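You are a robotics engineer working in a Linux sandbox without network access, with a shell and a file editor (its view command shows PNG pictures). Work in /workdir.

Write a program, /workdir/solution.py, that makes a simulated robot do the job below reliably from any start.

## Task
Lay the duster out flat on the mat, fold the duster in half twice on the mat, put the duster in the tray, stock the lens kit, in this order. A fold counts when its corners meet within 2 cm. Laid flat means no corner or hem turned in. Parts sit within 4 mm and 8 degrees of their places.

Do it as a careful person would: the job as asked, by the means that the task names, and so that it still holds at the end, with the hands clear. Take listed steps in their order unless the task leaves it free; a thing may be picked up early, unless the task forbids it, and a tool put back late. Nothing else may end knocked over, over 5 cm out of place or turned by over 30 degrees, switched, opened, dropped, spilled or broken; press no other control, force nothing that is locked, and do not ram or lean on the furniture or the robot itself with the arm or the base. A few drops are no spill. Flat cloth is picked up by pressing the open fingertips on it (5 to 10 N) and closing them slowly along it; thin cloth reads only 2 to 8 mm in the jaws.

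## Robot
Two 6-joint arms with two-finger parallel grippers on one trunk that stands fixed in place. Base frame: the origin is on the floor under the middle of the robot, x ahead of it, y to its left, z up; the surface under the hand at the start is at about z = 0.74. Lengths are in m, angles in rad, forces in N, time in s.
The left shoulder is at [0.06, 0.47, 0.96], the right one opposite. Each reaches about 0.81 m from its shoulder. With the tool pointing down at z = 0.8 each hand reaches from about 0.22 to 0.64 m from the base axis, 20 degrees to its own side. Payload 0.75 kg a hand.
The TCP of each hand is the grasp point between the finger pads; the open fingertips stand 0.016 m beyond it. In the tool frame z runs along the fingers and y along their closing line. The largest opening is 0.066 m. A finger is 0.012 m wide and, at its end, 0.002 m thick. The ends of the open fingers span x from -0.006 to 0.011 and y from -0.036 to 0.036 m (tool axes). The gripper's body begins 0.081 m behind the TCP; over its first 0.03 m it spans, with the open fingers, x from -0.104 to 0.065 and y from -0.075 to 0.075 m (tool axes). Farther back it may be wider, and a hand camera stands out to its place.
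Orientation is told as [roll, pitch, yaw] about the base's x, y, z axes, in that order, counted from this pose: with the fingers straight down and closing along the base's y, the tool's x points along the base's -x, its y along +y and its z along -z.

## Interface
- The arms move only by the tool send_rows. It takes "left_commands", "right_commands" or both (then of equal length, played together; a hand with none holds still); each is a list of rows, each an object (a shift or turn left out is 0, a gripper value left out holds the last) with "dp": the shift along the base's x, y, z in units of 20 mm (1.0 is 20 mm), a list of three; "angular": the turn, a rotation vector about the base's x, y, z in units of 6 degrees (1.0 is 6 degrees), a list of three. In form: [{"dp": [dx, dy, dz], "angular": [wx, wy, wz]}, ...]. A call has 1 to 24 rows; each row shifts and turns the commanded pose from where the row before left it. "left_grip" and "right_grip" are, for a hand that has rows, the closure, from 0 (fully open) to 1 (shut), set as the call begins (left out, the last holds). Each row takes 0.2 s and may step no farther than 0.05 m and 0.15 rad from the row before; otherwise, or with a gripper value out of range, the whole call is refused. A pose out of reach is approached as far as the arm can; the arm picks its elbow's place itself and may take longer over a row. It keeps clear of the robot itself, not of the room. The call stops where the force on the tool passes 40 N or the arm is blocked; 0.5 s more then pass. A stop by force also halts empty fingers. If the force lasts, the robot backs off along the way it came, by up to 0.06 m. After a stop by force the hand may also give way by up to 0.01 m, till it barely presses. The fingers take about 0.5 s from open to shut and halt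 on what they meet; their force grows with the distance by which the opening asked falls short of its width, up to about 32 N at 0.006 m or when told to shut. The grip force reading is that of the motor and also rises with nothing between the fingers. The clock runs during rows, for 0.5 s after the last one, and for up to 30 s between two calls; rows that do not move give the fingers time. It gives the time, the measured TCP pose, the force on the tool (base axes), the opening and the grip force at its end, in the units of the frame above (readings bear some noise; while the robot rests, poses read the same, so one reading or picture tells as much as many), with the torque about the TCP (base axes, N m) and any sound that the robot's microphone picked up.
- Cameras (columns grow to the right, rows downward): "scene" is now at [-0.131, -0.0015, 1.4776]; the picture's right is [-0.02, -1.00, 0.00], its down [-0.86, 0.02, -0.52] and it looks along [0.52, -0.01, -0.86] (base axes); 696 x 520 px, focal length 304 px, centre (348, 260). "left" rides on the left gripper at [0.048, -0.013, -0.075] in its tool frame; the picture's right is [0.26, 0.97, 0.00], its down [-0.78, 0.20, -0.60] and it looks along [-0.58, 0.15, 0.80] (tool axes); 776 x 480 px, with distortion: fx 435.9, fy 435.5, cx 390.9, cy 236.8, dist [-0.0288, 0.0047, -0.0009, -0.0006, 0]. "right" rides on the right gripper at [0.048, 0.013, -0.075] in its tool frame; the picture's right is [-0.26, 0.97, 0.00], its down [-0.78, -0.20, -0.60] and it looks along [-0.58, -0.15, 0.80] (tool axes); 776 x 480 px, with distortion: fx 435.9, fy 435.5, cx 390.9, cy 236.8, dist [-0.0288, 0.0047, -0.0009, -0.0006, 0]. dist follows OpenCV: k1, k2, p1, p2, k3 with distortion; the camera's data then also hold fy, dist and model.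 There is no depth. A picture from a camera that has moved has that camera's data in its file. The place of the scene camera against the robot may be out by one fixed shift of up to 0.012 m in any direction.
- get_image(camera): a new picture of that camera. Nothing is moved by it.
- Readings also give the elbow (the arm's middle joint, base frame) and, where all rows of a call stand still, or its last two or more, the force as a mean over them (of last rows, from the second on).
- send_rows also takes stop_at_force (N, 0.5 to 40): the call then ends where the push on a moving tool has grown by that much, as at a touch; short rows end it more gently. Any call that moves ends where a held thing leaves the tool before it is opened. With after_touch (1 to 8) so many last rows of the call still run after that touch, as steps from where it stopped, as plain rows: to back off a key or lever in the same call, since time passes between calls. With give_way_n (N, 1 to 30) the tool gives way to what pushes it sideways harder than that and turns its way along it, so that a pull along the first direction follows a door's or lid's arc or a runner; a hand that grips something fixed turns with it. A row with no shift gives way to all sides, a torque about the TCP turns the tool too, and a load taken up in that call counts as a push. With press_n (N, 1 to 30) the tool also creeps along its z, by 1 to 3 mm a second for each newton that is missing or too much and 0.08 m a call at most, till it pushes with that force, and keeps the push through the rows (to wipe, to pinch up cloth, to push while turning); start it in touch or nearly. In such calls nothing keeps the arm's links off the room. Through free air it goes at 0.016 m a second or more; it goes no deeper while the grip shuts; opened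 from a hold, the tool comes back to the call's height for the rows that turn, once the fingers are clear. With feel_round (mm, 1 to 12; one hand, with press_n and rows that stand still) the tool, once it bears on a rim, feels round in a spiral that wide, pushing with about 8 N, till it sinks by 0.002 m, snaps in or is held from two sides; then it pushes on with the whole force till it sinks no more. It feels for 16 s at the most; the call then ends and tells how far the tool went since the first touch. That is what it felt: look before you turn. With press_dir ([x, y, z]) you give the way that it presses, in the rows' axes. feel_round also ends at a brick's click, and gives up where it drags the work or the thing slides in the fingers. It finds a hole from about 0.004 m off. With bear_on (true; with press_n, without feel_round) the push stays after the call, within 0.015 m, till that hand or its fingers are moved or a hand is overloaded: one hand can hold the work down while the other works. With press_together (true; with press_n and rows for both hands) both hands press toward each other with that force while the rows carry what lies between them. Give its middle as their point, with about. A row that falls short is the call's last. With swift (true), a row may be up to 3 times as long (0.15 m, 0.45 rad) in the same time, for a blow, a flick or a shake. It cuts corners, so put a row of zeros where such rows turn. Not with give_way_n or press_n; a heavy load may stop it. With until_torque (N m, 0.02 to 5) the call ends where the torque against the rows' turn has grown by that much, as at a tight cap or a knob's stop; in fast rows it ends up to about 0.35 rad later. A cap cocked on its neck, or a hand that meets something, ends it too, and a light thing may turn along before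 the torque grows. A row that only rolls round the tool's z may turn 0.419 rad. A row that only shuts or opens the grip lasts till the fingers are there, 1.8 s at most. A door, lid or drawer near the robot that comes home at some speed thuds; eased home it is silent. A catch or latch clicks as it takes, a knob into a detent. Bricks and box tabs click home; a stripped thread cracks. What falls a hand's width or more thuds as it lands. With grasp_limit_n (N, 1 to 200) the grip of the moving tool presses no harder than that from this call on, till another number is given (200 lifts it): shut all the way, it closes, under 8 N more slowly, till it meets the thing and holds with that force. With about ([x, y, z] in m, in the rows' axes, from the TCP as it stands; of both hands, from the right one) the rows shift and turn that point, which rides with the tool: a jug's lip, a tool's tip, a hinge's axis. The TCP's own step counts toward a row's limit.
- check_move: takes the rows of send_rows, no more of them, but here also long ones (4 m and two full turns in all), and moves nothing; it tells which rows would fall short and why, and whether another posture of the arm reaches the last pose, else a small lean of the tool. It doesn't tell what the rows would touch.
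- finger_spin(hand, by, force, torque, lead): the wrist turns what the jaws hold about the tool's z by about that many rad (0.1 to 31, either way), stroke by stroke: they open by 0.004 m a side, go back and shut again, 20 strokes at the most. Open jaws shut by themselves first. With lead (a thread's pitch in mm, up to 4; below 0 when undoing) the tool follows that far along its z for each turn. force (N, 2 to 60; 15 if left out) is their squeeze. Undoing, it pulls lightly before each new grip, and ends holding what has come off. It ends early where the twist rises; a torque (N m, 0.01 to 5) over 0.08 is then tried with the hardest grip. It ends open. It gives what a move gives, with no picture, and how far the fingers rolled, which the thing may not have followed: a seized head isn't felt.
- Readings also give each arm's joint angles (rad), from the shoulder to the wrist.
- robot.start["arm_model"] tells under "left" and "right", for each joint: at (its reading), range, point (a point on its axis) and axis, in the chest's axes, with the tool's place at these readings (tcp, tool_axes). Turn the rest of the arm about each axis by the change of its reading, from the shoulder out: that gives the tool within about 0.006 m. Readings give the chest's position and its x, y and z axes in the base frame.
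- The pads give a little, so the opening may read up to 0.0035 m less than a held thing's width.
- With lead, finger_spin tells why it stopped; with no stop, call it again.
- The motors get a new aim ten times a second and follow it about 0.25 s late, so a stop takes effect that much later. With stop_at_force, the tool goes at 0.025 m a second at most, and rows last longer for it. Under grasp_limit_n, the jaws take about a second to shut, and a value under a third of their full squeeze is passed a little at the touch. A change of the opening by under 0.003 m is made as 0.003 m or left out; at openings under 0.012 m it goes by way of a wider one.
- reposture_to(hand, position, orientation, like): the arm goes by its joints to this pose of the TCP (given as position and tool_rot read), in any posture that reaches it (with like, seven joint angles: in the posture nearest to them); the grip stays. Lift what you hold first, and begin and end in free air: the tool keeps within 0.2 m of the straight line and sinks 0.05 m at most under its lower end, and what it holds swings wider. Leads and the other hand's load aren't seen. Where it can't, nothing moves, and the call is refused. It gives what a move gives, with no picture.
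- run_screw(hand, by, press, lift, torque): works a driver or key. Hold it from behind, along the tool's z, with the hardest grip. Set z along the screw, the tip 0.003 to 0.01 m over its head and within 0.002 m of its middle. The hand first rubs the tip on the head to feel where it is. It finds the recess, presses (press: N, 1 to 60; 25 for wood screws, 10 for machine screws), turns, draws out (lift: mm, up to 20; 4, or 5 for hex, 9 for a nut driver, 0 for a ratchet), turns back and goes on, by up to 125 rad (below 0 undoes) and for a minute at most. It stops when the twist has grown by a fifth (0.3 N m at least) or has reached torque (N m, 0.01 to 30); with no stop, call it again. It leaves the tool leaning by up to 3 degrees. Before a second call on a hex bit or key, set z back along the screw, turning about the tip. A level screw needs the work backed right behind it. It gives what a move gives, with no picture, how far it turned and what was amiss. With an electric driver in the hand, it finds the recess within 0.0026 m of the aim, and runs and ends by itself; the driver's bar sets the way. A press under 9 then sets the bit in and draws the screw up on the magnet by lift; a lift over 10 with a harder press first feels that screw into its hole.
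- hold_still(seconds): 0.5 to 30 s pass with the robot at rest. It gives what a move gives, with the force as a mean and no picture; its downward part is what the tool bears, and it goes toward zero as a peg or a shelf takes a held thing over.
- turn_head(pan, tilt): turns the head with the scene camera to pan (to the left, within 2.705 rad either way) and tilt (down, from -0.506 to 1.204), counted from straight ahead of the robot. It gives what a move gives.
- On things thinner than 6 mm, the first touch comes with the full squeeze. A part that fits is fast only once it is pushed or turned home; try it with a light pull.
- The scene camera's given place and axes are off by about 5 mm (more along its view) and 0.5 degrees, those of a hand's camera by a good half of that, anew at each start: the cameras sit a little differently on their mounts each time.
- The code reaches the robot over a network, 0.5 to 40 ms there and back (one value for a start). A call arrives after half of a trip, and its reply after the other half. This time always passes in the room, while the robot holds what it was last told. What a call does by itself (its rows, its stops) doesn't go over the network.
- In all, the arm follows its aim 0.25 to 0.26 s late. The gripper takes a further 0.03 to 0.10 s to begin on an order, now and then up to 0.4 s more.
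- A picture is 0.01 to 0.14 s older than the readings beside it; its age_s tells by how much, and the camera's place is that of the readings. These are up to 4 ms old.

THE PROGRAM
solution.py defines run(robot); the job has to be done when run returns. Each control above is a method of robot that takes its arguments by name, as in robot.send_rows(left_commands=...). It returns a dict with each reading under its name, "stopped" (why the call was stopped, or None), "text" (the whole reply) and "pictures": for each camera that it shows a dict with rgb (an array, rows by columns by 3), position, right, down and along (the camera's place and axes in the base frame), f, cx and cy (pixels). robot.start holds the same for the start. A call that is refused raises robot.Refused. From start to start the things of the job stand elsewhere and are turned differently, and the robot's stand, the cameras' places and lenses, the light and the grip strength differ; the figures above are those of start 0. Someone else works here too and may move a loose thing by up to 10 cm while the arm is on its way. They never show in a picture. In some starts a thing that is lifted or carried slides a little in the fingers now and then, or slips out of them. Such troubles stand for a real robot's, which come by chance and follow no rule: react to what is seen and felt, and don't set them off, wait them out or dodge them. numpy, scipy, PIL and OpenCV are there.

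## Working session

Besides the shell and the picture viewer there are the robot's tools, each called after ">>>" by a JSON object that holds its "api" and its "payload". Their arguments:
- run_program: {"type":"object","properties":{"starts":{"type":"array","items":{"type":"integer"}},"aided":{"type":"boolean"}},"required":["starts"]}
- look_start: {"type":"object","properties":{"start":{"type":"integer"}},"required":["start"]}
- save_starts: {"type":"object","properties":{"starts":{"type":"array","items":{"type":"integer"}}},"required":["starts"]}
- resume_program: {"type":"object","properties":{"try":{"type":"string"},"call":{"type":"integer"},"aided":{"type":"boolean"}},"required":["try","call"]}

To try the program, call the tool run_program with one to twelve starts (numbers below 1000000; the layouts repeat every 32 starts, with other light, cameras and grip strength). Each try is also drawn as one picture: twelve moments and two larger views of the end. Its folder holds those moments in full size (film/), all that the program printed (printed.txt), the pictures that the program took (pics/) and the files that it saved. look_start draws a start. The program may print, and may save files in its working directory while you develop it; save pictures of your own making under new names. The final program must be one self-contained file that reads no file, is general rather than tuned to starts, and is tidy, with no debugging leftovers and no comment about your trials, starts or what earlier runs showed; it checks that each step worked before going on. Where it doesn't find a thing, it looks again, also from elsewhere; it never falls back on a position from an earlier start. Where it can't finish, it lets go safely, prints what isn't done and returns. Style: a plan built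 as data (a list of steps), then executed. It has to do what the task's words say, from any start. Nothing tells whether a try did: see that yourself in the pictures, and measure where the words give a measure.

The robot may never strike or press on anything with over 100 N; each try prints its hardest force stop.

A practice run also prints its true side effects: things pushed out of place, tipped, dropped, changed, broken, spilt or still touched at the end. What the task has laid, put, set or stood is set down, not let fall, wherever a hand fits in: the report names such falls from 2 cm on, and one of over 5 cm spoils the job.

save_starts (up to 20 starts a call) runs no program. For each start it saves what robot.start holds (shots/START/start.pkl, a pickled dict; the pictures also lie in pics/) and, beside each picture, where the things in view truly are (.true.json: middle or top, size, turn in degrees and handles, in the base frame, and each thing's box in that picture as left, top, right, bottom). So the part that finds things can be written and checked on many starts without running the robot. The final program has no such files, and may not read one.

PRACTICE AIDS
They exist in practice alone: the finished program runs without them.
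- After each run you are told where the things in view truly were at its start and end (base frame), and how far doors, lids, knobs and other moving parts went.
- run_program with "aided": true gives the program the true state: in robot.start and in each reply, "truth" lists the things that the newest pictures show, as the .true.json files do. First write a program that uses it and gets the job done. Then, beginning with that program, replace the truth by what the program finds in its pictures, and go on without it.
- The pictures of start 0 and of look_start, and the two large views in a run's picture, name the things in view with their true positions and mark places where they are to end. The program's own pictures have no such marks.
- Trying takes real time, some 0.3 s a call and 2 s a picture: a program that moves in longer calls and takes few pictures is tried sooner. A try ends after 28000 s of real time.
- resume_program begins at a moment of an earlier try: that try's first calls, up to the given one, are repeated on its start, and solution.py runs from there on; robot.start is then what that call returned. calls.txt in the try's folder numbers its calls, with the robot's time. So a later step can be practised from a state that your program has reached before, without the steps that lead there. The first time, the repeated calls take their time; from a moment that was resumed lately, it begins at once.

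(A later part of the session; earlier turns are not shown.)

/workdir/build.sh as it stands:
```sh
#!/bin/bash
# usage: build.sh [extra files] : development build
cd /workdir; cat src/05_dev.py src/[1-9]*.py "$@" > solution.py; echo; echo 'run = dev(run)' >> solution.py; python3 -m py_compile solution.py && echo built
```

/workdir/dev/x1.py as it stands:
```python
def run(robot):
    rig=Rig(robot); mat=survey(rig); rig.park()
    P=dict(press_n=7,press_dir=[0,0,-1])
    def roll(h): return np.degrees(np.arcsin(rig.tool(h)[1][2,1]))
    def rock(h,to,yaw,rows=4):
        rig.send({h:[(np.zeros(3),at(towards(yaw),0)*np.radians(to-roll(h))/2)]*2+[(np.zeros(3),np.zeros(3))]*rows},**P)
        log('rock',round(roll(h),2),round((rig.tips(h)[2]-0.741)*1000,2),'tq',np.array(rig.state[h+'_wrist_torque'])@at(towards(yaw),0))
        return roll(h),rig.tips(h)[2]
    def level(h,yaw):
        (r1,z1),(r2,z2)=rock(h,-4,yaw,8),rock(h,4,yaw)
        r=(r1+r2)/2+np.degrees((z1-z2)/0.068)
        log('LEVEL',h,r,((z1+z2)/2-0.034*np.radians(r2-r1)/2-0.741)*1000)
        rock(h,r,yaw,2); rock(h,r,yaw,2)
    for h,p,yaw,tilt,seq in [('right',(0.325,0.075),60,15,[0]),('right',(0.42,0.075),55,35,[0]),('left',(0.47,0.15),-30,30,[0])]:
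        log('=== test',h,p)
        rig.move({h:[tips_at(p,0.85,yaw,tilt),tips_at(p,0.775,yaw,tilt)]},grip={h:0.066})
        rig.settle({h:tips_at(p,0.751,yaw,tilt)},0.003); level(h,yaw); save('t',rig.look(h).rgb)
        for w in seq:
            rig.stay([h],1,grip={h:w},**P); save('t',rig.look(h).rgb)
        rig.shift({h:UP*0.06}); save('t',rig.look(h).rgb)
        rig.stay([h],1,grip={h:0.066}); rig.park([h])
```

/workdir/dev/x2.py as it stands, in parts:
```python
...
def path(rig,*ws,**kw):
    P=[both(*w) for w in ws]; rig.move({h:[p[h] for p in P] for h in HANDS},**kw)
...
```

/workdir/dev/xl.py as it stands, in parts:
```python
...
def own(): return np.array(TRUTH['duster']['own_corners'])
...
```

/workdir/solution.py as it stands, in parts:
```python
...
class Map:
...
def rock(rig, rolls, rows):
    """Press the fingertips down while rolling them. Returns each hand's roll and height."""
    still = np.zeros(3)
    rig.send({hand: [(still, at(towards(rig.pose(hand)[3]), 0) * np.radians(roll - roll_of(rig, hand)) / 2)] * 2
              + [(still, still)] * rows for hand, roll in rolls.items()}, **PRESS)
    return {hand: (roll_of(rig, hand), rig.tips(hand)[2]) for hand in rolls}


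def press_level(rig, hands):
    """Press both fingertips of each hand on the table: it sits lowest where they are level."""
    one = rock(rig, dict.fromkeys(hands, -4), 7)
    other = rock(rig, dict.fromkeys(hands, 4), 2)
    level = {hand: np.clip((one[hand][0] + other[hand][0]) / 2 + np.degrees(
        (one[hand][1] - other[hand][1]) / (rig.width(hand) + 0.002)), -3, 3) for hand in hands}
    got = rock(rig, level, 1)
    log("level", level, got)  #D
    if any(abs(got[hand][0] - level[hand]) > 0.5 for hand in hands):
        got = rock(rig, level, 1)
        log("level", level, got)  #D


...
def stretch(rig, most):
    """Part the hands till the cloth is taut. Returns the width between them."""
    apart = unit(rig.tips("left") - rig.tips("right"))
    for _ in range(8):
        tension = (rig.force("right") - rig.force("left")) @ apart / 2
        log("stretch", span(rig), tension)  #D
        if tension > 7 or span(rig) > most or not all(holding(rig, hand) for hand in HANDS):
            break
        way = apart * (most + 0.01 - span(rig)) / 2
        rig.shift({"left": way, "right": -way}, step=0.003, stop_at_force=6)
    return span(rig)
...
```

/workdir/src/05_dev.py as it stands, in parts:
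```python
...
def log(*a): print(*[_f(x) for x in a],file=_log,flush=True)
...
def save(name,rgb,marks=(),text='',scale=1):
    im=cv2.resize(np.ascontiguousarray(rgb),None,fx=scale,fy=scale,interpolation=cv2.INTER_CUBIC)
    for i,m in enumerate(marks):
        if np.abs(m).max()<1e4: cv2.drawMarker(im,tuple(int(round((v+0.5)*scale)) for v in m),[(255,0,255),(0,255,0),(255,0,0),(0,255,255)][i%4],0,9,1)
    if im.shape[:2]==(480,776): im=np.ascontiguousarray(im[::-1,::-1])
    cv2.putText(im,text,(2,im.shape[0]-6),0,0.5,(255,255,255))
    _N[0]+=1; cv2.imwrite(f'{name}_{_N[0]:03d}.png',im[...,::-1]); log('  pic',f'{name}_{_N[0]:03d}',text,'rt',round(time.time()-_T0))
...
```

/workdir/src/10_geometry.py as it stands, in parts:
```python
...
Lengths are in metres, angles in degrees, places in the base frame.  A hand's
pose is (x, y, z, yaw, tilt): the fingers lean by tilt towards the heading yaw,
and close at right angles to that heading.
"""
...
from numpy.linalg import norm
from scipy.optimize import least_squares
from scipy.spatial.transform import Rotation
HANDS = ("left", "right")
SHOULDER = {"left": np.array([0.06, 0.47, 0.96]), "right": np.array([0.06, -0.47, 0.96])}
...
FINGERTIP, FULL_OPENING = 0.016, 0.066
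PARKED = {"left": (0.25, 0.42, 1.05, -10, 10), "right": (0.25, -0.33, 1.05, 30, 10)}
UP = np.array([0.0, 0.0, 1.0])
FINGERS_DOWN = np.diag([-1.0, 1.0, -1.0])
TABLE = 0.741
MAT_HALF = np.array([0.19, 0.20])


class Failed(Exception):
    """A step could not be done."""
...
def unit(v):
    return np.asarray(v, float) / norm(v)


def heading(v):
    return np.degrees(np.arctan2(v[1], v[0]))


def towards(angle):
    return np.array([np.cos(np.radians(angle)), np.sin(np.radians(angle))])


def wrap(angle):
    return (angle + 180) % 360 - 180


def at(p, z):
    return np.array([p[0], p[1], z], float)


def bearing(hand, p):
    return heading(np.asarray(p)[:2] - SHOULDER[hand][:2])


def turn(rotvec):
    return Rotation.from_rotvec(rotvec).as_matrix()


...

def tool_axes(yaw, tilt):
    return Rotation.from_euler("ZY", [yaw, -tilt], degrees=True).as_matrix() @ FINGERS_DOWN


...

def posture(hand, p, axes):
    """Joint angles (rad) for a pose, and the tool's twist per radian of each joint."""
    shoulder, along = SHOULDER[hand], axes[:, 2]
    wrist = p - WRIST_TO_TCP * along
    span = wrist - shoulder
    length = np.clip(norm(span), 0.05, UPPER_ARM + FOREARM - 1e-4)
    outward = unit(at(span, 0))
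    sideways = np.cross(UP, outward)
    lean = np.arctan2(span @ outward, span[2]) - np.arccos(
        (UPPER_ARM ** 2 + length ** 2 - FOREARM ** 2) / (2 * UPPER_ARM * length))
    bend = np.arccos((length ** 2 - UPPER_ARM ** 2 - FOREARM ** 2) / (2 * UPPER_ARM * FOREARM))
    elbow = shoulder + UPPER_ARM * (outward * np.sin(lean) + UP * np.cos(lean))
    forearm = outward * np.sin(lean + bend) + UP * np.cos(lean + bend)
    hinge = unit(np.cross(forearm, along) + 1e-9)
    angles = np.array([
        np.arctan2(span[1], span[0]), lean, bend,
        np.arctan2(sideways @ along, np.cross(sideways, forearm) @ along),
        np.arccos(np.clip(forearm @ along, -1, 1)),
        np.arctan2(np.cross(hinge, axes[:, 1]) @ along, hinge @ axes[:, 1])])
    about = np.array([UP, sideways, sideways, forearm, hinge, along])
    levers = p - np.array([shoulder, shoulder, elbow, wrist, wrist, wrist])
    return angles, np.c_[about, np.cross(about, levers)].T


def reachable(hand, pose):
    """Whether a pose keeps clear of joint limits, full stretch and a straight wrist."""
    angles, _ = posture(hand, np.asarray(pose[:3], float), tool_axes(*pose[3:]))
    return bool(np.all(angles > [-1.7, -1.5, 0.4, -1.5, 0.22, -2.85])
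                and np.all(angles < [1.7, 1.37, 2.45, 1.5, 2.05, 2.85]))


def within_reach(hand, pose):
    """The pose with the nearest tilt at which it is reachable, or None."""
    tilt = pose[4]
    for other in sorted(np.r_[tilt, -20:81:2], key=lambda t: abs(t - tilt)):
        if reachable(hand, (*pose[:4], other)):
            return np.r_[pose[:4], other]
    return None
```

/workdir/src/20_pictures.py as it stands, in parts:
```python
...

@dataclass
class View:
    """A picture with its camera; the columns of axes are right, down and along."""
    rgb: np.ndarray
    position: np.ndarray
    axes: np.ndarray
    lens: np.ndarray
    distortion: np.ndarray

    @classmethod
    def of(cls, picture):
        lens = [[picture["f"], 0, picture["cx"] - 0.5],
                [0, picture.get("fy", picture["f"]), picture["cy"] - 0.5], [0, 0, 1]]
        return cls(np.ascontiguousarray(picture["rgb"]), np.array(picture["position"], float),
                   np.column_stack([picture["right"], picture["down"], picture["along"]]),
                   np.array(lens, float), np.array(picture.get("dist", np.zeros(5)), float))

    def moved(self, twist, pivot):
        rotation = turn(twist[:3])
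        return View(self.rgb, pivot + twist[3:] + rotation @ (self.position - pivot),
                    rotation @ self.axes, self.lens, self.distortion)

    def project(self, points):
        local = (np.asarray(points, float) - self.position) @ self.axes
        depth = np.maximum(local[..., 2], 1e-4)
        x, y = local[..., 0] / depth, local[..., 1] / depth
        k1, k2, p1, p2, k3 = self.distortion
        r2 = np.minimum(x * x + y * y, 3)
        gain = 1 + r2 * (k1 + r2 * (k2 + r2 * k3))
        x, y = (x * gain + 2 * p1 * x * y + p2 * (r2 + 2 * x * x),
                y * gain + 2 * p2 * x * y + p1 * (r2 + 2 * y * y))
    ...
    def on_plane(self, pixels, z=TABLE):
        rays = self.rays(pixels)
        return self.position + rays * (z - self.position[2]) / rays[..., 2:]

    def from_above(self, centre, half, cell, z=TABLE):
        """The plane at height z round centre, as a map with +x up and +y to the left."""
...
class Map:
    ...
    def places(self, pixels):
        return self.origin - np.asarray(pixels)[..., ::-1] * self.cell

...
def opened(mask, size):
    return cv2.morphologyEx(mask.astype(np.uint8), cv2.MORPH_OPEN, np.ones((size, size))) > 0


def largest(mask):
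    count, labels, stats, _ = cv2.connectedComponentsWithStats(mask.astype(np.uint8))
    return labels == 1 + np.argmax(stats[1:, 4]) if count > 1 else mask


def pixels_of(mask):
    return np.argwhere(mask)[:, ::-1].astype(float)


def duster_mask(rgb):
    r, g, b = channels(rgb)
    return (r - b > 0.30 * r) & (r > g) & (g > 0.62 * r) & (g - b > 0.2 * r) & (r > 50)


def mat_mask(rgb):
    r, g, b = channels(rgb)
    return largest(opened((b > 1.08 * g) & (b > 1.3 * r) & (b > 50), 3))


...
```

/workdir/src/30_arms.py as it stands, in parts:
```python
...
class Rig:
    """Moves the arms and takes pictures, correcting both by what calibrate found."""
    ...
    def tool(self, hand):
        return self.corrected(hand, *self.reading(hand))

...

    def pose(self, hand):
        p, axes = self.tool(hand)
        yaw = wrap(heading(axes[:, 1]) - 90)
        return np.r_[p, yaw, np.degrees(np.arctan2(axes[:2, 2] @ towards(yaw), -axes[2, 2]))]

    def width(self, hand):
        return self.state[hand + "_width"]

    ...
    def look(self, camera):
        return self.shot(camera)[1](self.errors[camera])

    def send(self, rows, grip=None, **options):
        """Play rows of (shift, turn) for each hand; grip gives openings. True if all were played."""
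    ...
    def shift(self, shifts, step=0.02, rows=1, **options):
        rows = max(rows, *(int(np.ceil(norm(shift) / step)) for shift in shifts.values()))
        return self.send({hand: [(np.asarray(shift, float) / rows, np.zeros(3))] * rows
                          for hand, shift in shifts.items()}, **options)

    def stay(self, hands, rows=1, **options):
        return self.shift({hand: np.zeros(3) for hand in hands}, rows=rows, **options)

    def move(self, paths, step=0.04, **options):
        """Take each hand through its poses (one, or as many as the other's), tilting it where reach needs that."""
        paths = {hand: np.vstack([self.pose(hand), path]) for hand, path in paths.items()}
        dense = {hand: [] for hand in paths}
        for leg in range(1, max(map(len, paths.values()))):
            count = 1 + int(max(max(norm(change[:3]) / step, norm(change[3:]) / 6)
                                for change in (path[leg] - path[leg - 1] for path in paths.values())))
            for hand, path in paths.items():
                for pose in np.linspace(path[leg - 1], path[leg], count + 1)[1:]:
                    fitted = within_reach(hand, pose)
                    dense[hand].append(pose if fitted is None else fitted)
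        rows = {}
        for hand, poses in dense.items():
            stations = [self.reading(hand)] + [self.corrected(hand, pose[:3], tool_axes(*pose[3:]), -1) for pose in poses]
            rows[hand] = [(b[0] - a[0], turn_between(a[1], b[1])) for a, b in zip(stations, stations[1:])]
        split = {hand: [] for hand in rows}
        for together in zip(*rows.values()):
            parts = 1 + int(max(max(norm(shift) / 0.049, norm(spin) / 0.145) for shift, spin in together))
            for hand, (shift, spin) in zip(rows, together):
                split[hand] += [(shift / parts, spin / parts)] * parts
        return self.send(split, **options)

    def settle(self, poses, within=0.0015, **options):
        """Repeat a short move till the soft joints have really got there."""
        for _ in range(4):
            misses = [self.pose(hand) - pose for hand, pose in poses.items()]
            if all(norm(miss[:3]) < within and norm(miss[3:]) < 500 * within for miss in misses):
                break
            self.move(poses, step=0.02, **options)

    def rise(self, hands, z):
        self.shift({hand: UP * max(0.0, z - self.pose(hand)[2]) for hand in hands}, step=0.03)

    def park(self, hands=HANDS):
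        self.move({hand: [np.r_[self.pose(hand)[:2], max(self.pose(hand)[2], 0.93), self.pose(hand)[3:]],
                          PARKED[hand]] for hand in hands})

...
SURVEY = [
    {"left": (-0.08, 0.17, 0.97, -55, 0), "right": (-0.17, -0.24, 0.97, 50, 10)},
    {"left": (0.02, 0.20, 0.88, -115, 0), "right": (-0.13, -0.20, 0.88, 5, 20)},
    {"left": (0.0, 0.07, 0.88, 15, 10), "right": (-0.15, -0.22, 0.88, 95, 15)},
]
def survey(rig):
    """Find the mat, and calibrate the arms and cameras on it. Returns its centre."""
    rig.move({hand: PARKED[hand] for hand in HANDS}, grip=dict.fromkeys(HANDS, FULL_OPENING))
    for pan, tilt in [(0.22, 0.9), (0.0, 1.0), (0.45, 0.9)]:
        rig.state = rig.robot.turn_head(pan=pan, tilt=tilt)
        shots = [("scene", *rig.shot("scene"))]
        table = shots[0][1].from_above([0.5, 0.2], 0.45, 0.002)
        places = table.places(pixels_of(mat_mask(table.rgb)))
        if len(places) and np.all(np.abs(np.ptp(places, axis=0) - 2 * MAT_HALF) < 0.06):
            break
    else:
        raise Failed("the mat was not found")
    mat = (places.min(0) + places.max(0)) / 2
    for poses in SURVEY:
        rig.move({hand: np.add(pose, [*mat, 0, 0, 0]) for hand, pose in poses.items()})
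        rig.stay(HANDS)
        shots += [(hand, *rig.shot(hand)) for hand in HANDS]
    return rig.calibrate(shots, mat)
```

View /workdir/pics/a.png

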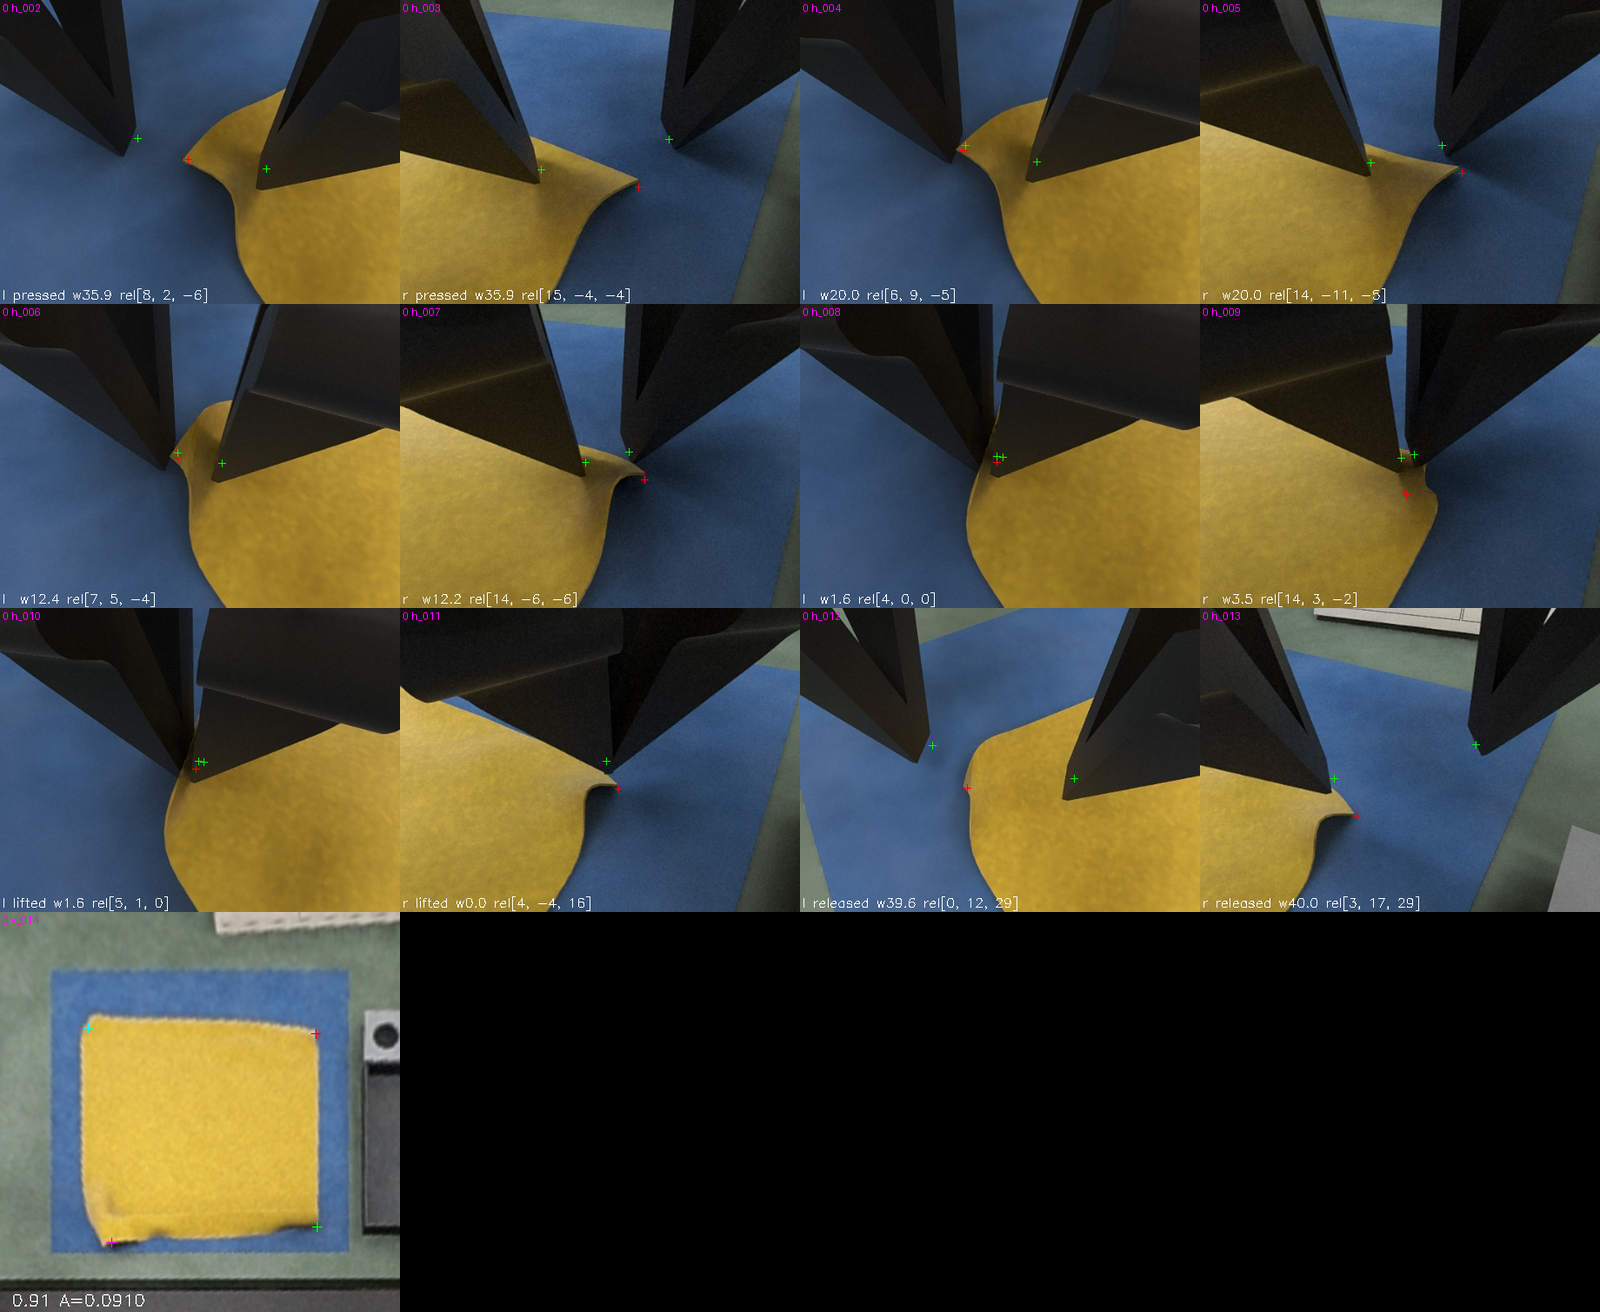

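```bash
cd /workdir; python3 - <<'EOF'
import re
p='src/10_geometry.py'; s=open(p).read()
s=s.replace('''pose is (x, y, z, yaw, tilt): the fingers lean by tilt towards the heading yaw,
and close at right angles to that heading.''','''pose is (x, y, z, yaw, lean_x, lean_y): the jaws close at right angles to the
heading yaw, and the fingers lean from straight down towards (lean_x, lean_y).''')
s=s.replace('PARKED = {"left": (0.25, 0.42, 1.05, -10, 10), "right": (0.25, -0.33, 1.05, 30, 10)}','PARKED = {"left": (0.25, 0.45, 1.05, -10, 10, 0), "right": (0.25, -0.33, 1.05, 30, 9, 5)}')
s=s.replace('MAT_HALF = np.array([0.19, 0.20])','MAT_HALF = np.array([0.19, 0.20])\nSIDE = 0.316')
a=s.index('def tool_axes'); b=s.index('def posture')
s=s[:a]+'''def leaning(lean_x, lean_y):
    return turn(np.radians([lean_y, -lean_x, 0]))


def tool_axes(yaw, lean_x, lean_y):
    return leaning(lean_x, lean_y) @ turn(UP * np.radians(yaw)) @ FINGERS_DOWN


def tips_at(p, z, yaw, tilt=0, lean=None):
    """The pose with the fingertips over p at height z, tilted towards the heading lean (or yaw)."""
    wrist = np.r_[yaw, tilt * towards(yaw if lean is None else lean)]
    axes = tool_axes(*wrist)
    edge = [np.interp(-axes[2, 0], [-0.15, 0.15], [-0.004, 0.007]), 0, FINGERTIP]
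    return np.r_[at(p, z) - axes @ edge, wrist]


'''+s[b:]
a=s.index('def within_reach')
s=s[:a]+'''def within_reach(hand, pose):
    """The pose with the least added lean at which it is reachable, or None."""
    outward = np.r_[0, 0, 0, 0, towards(bearing(hand, pose))]
    leaned = (pose + extra * outward for extra in sorted(range(-40, 82, 2), key=abs))
    return next((other for other in leaned if reachable(hand, other)), None)
'''
open(p,'w').write(s)

p='src/30_arms.py'; s=open(p).read()
a=s.index('    def pose(self'); b=s.index('    def width(self')
s=s[:a]+'''    def pose(self, hand):
        p, axes = self.tool(hand)
        lean = np.degrees(np.arccos(np.clip(-axes[2, 2], -1, 1))) * towards(heading(axes[:, 2]))
        yaw, ahead = heading((leaning(*lean).T @ axes)[:, 1]) - 90, bearing(hand, p)
        return np.r_[p, ahead + wrap(yaw - ahead), lean]

'''+s[b:]
s=s.replace('tilting it where','leaning it where')
s=s.replace('''    {"left": (-0.08, 0.17, 0.97, -55, 0), "right": (-0.17, -0.24, 0.97, 50, 10)},
    {"left": (0.02, 0.20, 0.88, -115, 0), "right": (-0.13, -0.20, 0.88, 5, 20)},
    {"left": (0.0, 0.07, 0.88, 15, 10), "right": (-0.15, -0.22, 0.88, 95, 15)},''','''    {"left": (-0.08, 0.17, 0.97, -55, 0, 0), "right": (-0.17, -0.24, 0.97, 50, 6, 8)},
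    {"left": (0.02, 0.20, 0.88, -115, 0, 0), "right": (-0.13, -0.20, 0.88, 5, 20, 2)},
    {"left": (0.0, 0.07, 0.88, 15, 10, 3), "right": (-0.15, -0.22, 0.88, 95, 0, 15)},''')
s=s.replace('[*mat, 0, 0, 0]','[*mat, 0, 0, 0, 0]')
open(p,'w').write(s)

p='src/20_pictures.py'; s=open(p).read()
a=s.index('def mat_mask')
s=s[:a]+'''@dataclass
class Tip:
    """A convex corner of the cloth's outline."""
    point: np.ndarray
    outward: np.ndarray
    angle: float


def outline_of(chart, mask, spacing=0.002):
    """The mask's outer border as evenly spaced places."""
    contours, _ = cv2.findContours(mask.astype(np.uint8), cv2.RETR_EXTERNAL, cv2.CHAIN_APPROX_NONE)
    border = chart.places(max(contours, key=len)[:, 0])
    border = gaussian_filter1d(border, 1.5, axis=0, mode="wrap")
    border = np.vstack([border, border[:1]])
    along = np.r_[0, np.cumsum(norm(np.diff(border, axis=0), axis=1))]
    even = np.arange(0, along[-1], spacing)
    return np.column_stack([np.interp(even, along, coordinate) for coordinate in border.T])


def tips_of(outline, arm=13, bluntest=140):
    """The corners of an outline, each measured between the points arm steps before and after it."""
    before, after = np.roll(outline, arm, 0) - outline, np.roll(outline, -arm, 0) - outline
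    sense = np.sign(cv2.contourArea(outline.astype(np.float32), oriented=True))
    angles = sense * (heading(before.T) - heading(after.T)) % 360
    sharpest = minimum_filter1d(angles, arm + 1, mode="wrap")
    return [Tip(outline[i], -unit(unit(before[i]) + unit(after[i])), angles[i])
            for i in np.flatnonzero((angles == sharpest) & (angles < bluntest))]


'''+s[a:]
open(p,'w').write(s)
p='src/10_geometry.py'; s=open(p).read()
s=s.replace('from scipy.optimize','from scipy.ndimage import gaussian_filter1d, minimum_filter1d\nfrom scipy.optimize')
open(p,'w').write(s)
p='src/05_dev.py'; s=open(p).read()
s+='''def own(): return np.array(TRUTH['duster']['own_corners']) if 'duster' in TRUTH else np.zeros((0,3))
def off_corner(p):
    c=own()
    if not len(c): return None
    d=np.linalg.norm(c[:,:len(p)]-p,axis=1); return (int(d.argmin()),round(d.min()*1000))
def hp(rig,h,text=''):
    v=rig.look(h); p,a=rig.tool(h); w=rig.width(h)/2; im=v.rgb.copy()
    for c in own(): cv2.drawMarker(im,tuple(int(x) for x in np.clip(v.project(c),-999,999)),(255,0,0),0,9,1)
    save('h',np.ascontiguousarray(im[::-1,::-1][130:480,160:620]),text=f"{h[0]} {text} w{rig.width(h)*1000:.1f} {off_corner(rig.tips(h))}")
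def vp(view,chart,text,marks=()):
    im=chart.rgb.copy(); t=TRUTH.get('duster')
    for i,c in enumerate(own()): cv2.circle(im,tuple(int(round(x)) for x in chart.pixels(view.on_plane(view.project(c)))),2,(255,0,0),-1)
    log('TOP',text,t and (t['own_corners'],t['lies_open'],t['top_z']))
    save('v',im,[chart.pixels(m) for m in marks],f"{text} {t and t['lies_open']}")
'''
open(p,'w').write(s)
EOF
cat > src/40_pinch.py <<'EOF'


# ---------------------------------------------------------------- taking hold of cloth

PRESS = {"press_n": 7, "press_dir": [0, 0, -1]}


def wrist_for(hand, point, pleat, leeway=50):
    """(cost, yaw, tilt) of the best way to pinch up a pleat of that heading at a point, or None."""
    ahead = bearing(hand, point)
    margin = 0.015 * towards(ahead)
    options = []
    for off in range(-leeway, leeway + 1, 10):
        for yaw in (ahead + wrap(pleat + off - ahead), ahead + wrap(pleat + off + 180 - ahead)):
            if abs(yaw - ahead) > 115:
                continue
            for tilt in range(0, 46, 3):
                if all(reachable(hand, tips_at(point + margin * side, z, yaw, tilt))
                       for side, z in [(1, TABLE), (-1, TABLE), (0, TABLE + 0.06)]):
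                    options.append((abs(off) + 0.3 * tilt + 0.1 * abs(yaw - ahead), yaw, tilt))
                    break
    return min(options, default=None)


def roll_of(rig, hand):
    return np.degrees(np.arcsin(rig.tool(hand)[1][2, 1]))


def rock(rig, rolls, rows):
    """Press the fingertips down while rolling them. Returns each hand's roll and height."""
    still = np.zeros(3)
    rig.send({hand: [(still, at(towards(rig.pose(hand)[3]), 0) * np.radians(roll - roll_of(rig, hand)) / 2)] * 2
              + [(still, still)] * rows for hand, roll in rolls.items()}, **PRESS)
    return {hand: (roll_of(rig, hand), rig.tips(hand)[2]) for hand in rolls}


def press_level(rig, hands):
    """Press both fingertips of each hand on the table: it sits lowest where they are level."""
    one = rock(rig, dict.fromkeys(hands, -4), 7)
    other = rock(rig, dict.fromkeys(hands, 4), 2)
    level = {hand: np.clip((one[hand][0] + other[hand][0]) / 2 + np.degrees(
        (one[hand][1] - other[hand][1]) / (rig.width(hand) + 0.002)), -3, 3) for hand in hands}
    got = rock(rig, level, 1)
    if any(abs(got[hand][0] - level[hand]) > 0.5 for hand in hands):
        got = rock(rig, level, 1)
    log("level", level, got)  #D


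def pinch_spot(rig, hand, tip, yaw, opening):
    """Where to close the jaws, from a close look at the cloth's tip; None if it is not there."""
    patch = rig.look(hand).from_above(tip.point, 0.07, 0.0005, TABLE + 0.002)
    mask = opened(duster_mask(patch.rgb), 5)
    cloth = patch.places(pixels_of(mask))
    near = cloth[norm(cloth - tip.point, axis=1) < 0.03]
    if len(near) < 50:
        save("p", patch.rgb, [patch.pixels(tip.point)], hand + " none")  #D
        return None
    end = near[np.argmax(near @ tip.outward)]
    inward = unit(cloth[norm(cloth - end, axis=1) < 0.025].mean(0) - end)
    across, steps = towards(yaw + 90), np.arange(-0.04, 0.0401, 0.001)
    for depth in np.arange(0.012, 0.03, 0.002):
        line = end + depth * inward + steps[:, None] * across
        columns, rows = np.clip(patch.pixels(line).round().astype(int), 0, len(mask) - 1).T
        covered = steps[mask[rows, columns]]
        if len(covered) > 700 * opening:
            break
    if len(covered) == 0:
        return None
    slack = max(0, (np.ptp(covered) - opening) / 2)
    middle = (covered[0] + covered[-1]) / 2
    spot = end + depth * inward + across * (middle - np.clip(middle, -slack, slack))
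    save("p", patch.rgb, patch.pixels(np.array([tip.point, end, spot + across * opening / 2, spot - across * opening / 2])), f"{hand} {off_corner(end)}")  #D
    return spot


def holding(rig, hand):
    return 0.0005 < rig.width(hand) < 0.025


def pinch(rig, tips, opening=0.04):
    """Pinch up a tip of the cloth with each given hand. True if every hand has its tip."""
    wrists = {hand: wrist_for(hand, tip.point, heading(tip.outward))[1:] for hand, tip in tips.items()}
    waiting = list(tips)
    rig.rise(waiting, 0.86)
    rig.move({hand: tips_at(tips[hand].point, 0.86, *wrists[hand]) for hand in waiting},
             grip=dict.fromkeys(waiting, FULL_OPENING))
    for attempt in range(3):
        rig.move({hand: tips_at(tips[hand].point - 0.008 * towards(wrists[hand][0]), 0.79, *wrists[hand])
                  for hand in waiting}, grip=dict.fromkeys(waiting, FULL_OPENING))
        spots = {hand: pinch_spot(rig, hand, tips[hand], wrists[hand][0], opening) for hand in waiting}
        if any(spot is None for spot in spots.values()):
            return False
        poses = {hand: tips_at(spot, TABLE + 0.009, *wrists[hand]) for hand, spot in spots.items()}
        rig.move({hand: pose + np.r_[0.012 * UP, 0, 0, 0] for hand, pose in poses.items()}, step=0.015,
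                 grip=dict.fromkeys(waiting, opening))
        rig.settle(poses, 0.002)
        press_level(rig, waiting)
        for hand in waiting: hp(rig, hand)  #D
        if not rig.stay(waiting, grip=dict.fromkeys(waiting, 0), **PRESS):
            rig.stay(waiting, grip=dict.fromkeys(waiting, 0), **PRESS)
        rig.shift({hand: 0.055 * UP for hand in waiting})
        for hand in waiting: hp(rig, hand); log("PINCH", hand, attempt, wrists[hand], rig.width(hand), off_corner(rig.tips(hand)))  #D
        waiting = [hand for hand in waiting if not holding(rig, hand)]
        if not waiting:
            return True
        opening = min(FULL_OPENING, opening + 0.01)
    return False


def let_go(rig, hands, opening=0.03):
    rig.stay(hands, grip=dict.fromkeys(hands, opening))
    rig.rise(hands, 0.86)


def span(rig):
    return norm(rig.tips("left") - rig.tips("right"))


def stretch(rig, most):
    """Part the hands till the cloth is taut. Returns the width between them."""
    apart = unit(rig.tips("left") - rig.tips("right"))
    for _ in range(10):
        before = span(rig)
        way = apart * min(0.06, (most + 0.02 - before) / 2)
        rig.shift({"left": way, "right": -way}, step=0.004, stop_at_force=6)
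        log("stretch", before, span(rig))  #D
        if span(rig) < before + 0.004 or span(rig) > most or not all(holding(rig, hand) for hand in HANDS):
            break
    return span(rig)
EOF
cat > src/50_spread.py <<'EOF'


# ---------------------------------------------------------------- spreading the duster

def duster_outline(rig, mat, note=""):
    """The duster's outline on the table, as the scene camera sees it."""
    view = rig.look("scene")
    chart = view.from_above(mat, 0.33, 0.0015, TABLE + 0.002)
    mask = largest(opened(duster_mask(chart.rgb), 3))
    if mask.sum() < 500:
        raise Failed("the duster is not in sight")
    outline = outline_of(chart, mask)
    vp(view, chart, f"{note} A={area_of(outline):.4f}", [tip.point for tip in tips_of(outline)])  #D
    return outline


def area_of(outline):
    return cv2.contourArea(outline.astype(np.float32))


def hanging_shape(rig, hands):
    """The hanging duster as rows of (y, depth below the fingertips)."""
    top = np.mean([rig.tips(hand) for hand in hands], axis=0)
    view = rig.look("scene")
    pixels = pixels_of(largest(opened(duster_mask(view.rgb), 2) & near_plumb_line(view, top)))
    rays = view.rays(pixels)
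    points = view.position + rays * (top[0] - view.position[0]) / rays[:, :1]
    save("s", view.rgb[0:360, 170:530], [view.project(c) - [170, 0] for c in own()], f"D={top[2] - points[:, 2].min():.3f} {[off_corner(rig.tips(h)) for h in hands]}")  #D
    return np.c_[points[:, 1], top[2] - points[:, 2]]


def near_plumb_line(view, top):
    corners = [top + [0, y, z] for y, z in [(-0.25, 0.02), (0.25, 0.02), (0.25, -0.5), (-0.25, -0.5)]]
    mask = np.zeros(view.rgb.shape[:2], np.uint8)
    return cv2.fillConvexPoly(mask, view.project(corners).round().astype(np.int32), 1) > 0


def take_an_end(rig, mat):
    """Pinch any end of the duster with the left hand."""
    rig.park()
    options = []
    for tip in tips_of(duster_outline(rig, mat, "start"), bluntest=160):
        wrist = wrist_for("left", tip.point, heading(tip.outward))
        if wrist is not None and tip.point[1] > mat[1] - MAT_HALF[1] + 0.03:
            options.append((tip.angle + wrist[0], tip))
    return bool(options) and pinch(rig, {"left": min(options, key=lambda option: option[0])[1]}, 0.05)


def hand_over(rig, mat):
    """Hang the duster from the left hand, trail it out, and take the trailing corner with the right."""
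    landing = np.array([mat[0] - 0.14, min(mat[1] - 0.12, 0.11)])
    way = towards(45)
    rig.move({"left": [tips_at(rig.tips("left"), 0.95, rig.pose("left")[3]), tips_at(landing, 1.22, -45, 40)]})
    rig.stay(["left"], rows=4)
    length = np.clip(hanging_shape(rig, ["left"])[:, 1].max(), 0.15, 0.44)
    rig.move({"left": [tips_at(landing - 0.03 * way, TABLE + length + 0.02, -45, 30),
                       tips_at(landing + 0.06 * way, TABLE + length - 0.05, -45, 30),
                       tips_at(landing + (length - 0.02) * way, TABLE + 0.06, -30, 10)]}, step=0.03)
    if not holding(rig, "left"):
        return False
    tips = [tip for tip in tips_of(duster_outline(rig, mat, "trailed"))
            if wrist_for("right", tip.point, heading(tip.outward))]
    return bool(tips) and pinch(rig, {"right": min(tips, key=lambda tip: tip.point @ way)})


def abreast(rig, x, z, y, width, tilt=0):
    """Poses for both hands on a line across the table, the right one at y."""
    poses = {}
    for hand, p in [("left", (x, y + width)), ("right", (x, y))]:
        yaw = 80 if hand == "right" or rig.pose(hand)[3] > bearing(hand, rig.pose(hand)) + 20 else -90
        poses[hand] = tips_at(p, z, yaw, tilt, bearing(hand, p))
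    return poses


def carry(rig, stations, **options):
    poses = [abreast(rig, *station) for station in stations]
    rig.move({hand: [pose[hand] for pose in poses] for hand in HANDS}, **options)
    return all(holding(rig, hand) for hand in HANDS)


def lay_out(rig, mat):
    """Hang the duster taut between the hands and lay it down towards the robot."""
    width = min(span(rig), 0.40) - 0.015
    y = min(mat[1] - 0.14, 0.08)
    lifted = {hand: rig.pose(hand) + np.r_[0.10 * UP, 0, 0, 0] for hand in HANDS}
    hung = abreast(rig, mat[0] - 0.03, 1.15, y, width, 35)
    rig.move({hand: [lifted[hand], hung[hand]] for hand in HANDS})
    width = stretch(rig, 0.43) - 0.008
    if not all(holding(rig, hand) for hand in HANDS):
        return False
    depth = np.clip(hanging_shape(rig, HANDS)[:, 1].max(), 0.15, 0.40)
    y = np.clip(max(mat[1] - 0.15, 0.03), mat[1] - 0.18, mat[1] + 0.25 - width)
    near = mat[0] - MAT_HALF[0] + 0.02
    far = min(near + depth + 0.04, SHOULDER["right"][0] + np.sqrt(0.76 ** 2 - (y - SHOULDER["right"][1]) ** 2))
    log("LAY", width, depth, y, far)  #D
    return carry(rig, [(far, TABLE + depth + 0.03, y, width, 35), (far - 0.06, TABLE + depth - 0.05, y, width, 35),
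                       (near + 0.04, TABLE + 0.04, y, width, 15), (near, TABLE + 0.015, y, width, 15)], step=0.025)


def next_corner(rig, outline):
    """The trailing tip that most likely ends the hem that starts in the right hand."""
    held = rig.tips("right")[:2]
    options = []
    for tip in tips_of(outline):
        hem = tip.point - held
        if hem[0] > 0.1 and wrist_for("left", tip.point, heading(tip.outward)):
            options.append((max(0, abs(norm(hem) - SIDE + 0.012) - 0.015) * 1000
                            + 0.5 * abs(tip.angle - 90) + 0.5 * heading(hem), tip))
    log("NEXT", [(cost, tip.point, norm(tip.point - held), tip.angle, off_corner(tip.point)) for cost, tip in options])  #D
    return min(options, key=lambda option: option[0])[1] if options else None


def spread(rig, mat):
    for _ in range(3):
        if not (holding(rig, "left") or take_an_end(rig, mat)) or not hand_over(rig, mat):
            continue
        for _ in range(3):
            if not lay_out(rig, mat):
                break
            let_go(rig, ["left"])
            rig.park(["left"])
            outline = duster_outline(rig, mat, "laid")
            if area_of(outline) > 0.085:
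                let_go(rig, ["right"])
                rig.park()
                duster_outline(rig, mat, "done")
                return
            corner = next_corner(rig, outline)
            if corner is None or not pinch(rig, {"left": corner}):
                break
        let_go(rig, ["right"])
        rig.park(["right"])
        return  #D
EOF
cat > dev/x4.py <<'EOF'
def run(robot):
    rig=Rig(robot); mat=survey(rig); spread(rig,mat)
EOF
./build.sh dev/x4.py
```

```text
built
```

```bash
mkdir -p /tmp/t; cd /tmp/t; cat > t.py <<'EOF'
import sys; sys.path.insert(0,'/workdir')
from solution import *
m=np.zeros((300,300),bool); m[50:250,60:200]=1; m[50:100,60:100]=0
c=Map(None,np.array([0.6,0.3]),0.0015); o=outline_of(c,m)
for t in tips_of(o): print(t)
print(wrist_for('left',np.array([0.6,0.03]),-30), wrist_for('right',np.array([0.32,0.07]),-135))
print(within_reach('right',tips_at((0.6,0.05),1.08,80,35,44)),within_reach('left',tips_at((0.6,0.33),1.08,80,35,-14)),within_reach('left',tips_at((0.29,0.33),0.76,80,15,-30)),within_reach('left',tips_at((0.29,0.25),0.76,80,15,-44)))
EOF
python3 t.py
```

```text
Tip(point=array([0.52413645, 0.14913645]), outward=array([0.70665853, 0.70755475]), angle=np.float64(93.90229924629205))
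Tip(point=array([0.44878994, 0.20933737]), outward=array([0.69943493, 0.71469629]), angle=np.float64(94.1695883873922))
Tip(point=array([0.22721982, 0.20888857]), outward=array([-0.7125384 ,  0.70163312]), angle=np.float64(94.07151026840403))
Tip(point=array([0.22694848, 0.0030794 ]), outward=array([-0.72275779, -0.69110142]), angle=np.float64(94.54620625018434))
Tip(point=array([0.5241658 , 0.00241417]), outward=array([ 0.70821685, -0.70599496]), angle=np.float64(93.87851961759668))
(np.float64(13.517365797044421), np.float64(-30.0), 42) (np.float64(4.629004621918876), np.float64(44.999999999999986), 9)
[5.93877274e-01 4.98071758e-02 1.09635466e+00 8.00000000e+01
 5.09703556e+01 4.94267303e+01] [ 0.5911015   0.33225251  1.09310511 80.         33.96035042 -8.46726635] [ 0.28609293  0.33036147  0.77560935 80.          9.58714131 -5.3981058 ] [ 0.28630793  0.24917811  0.77600576 80.          9.35863955 -9.02311876]
```

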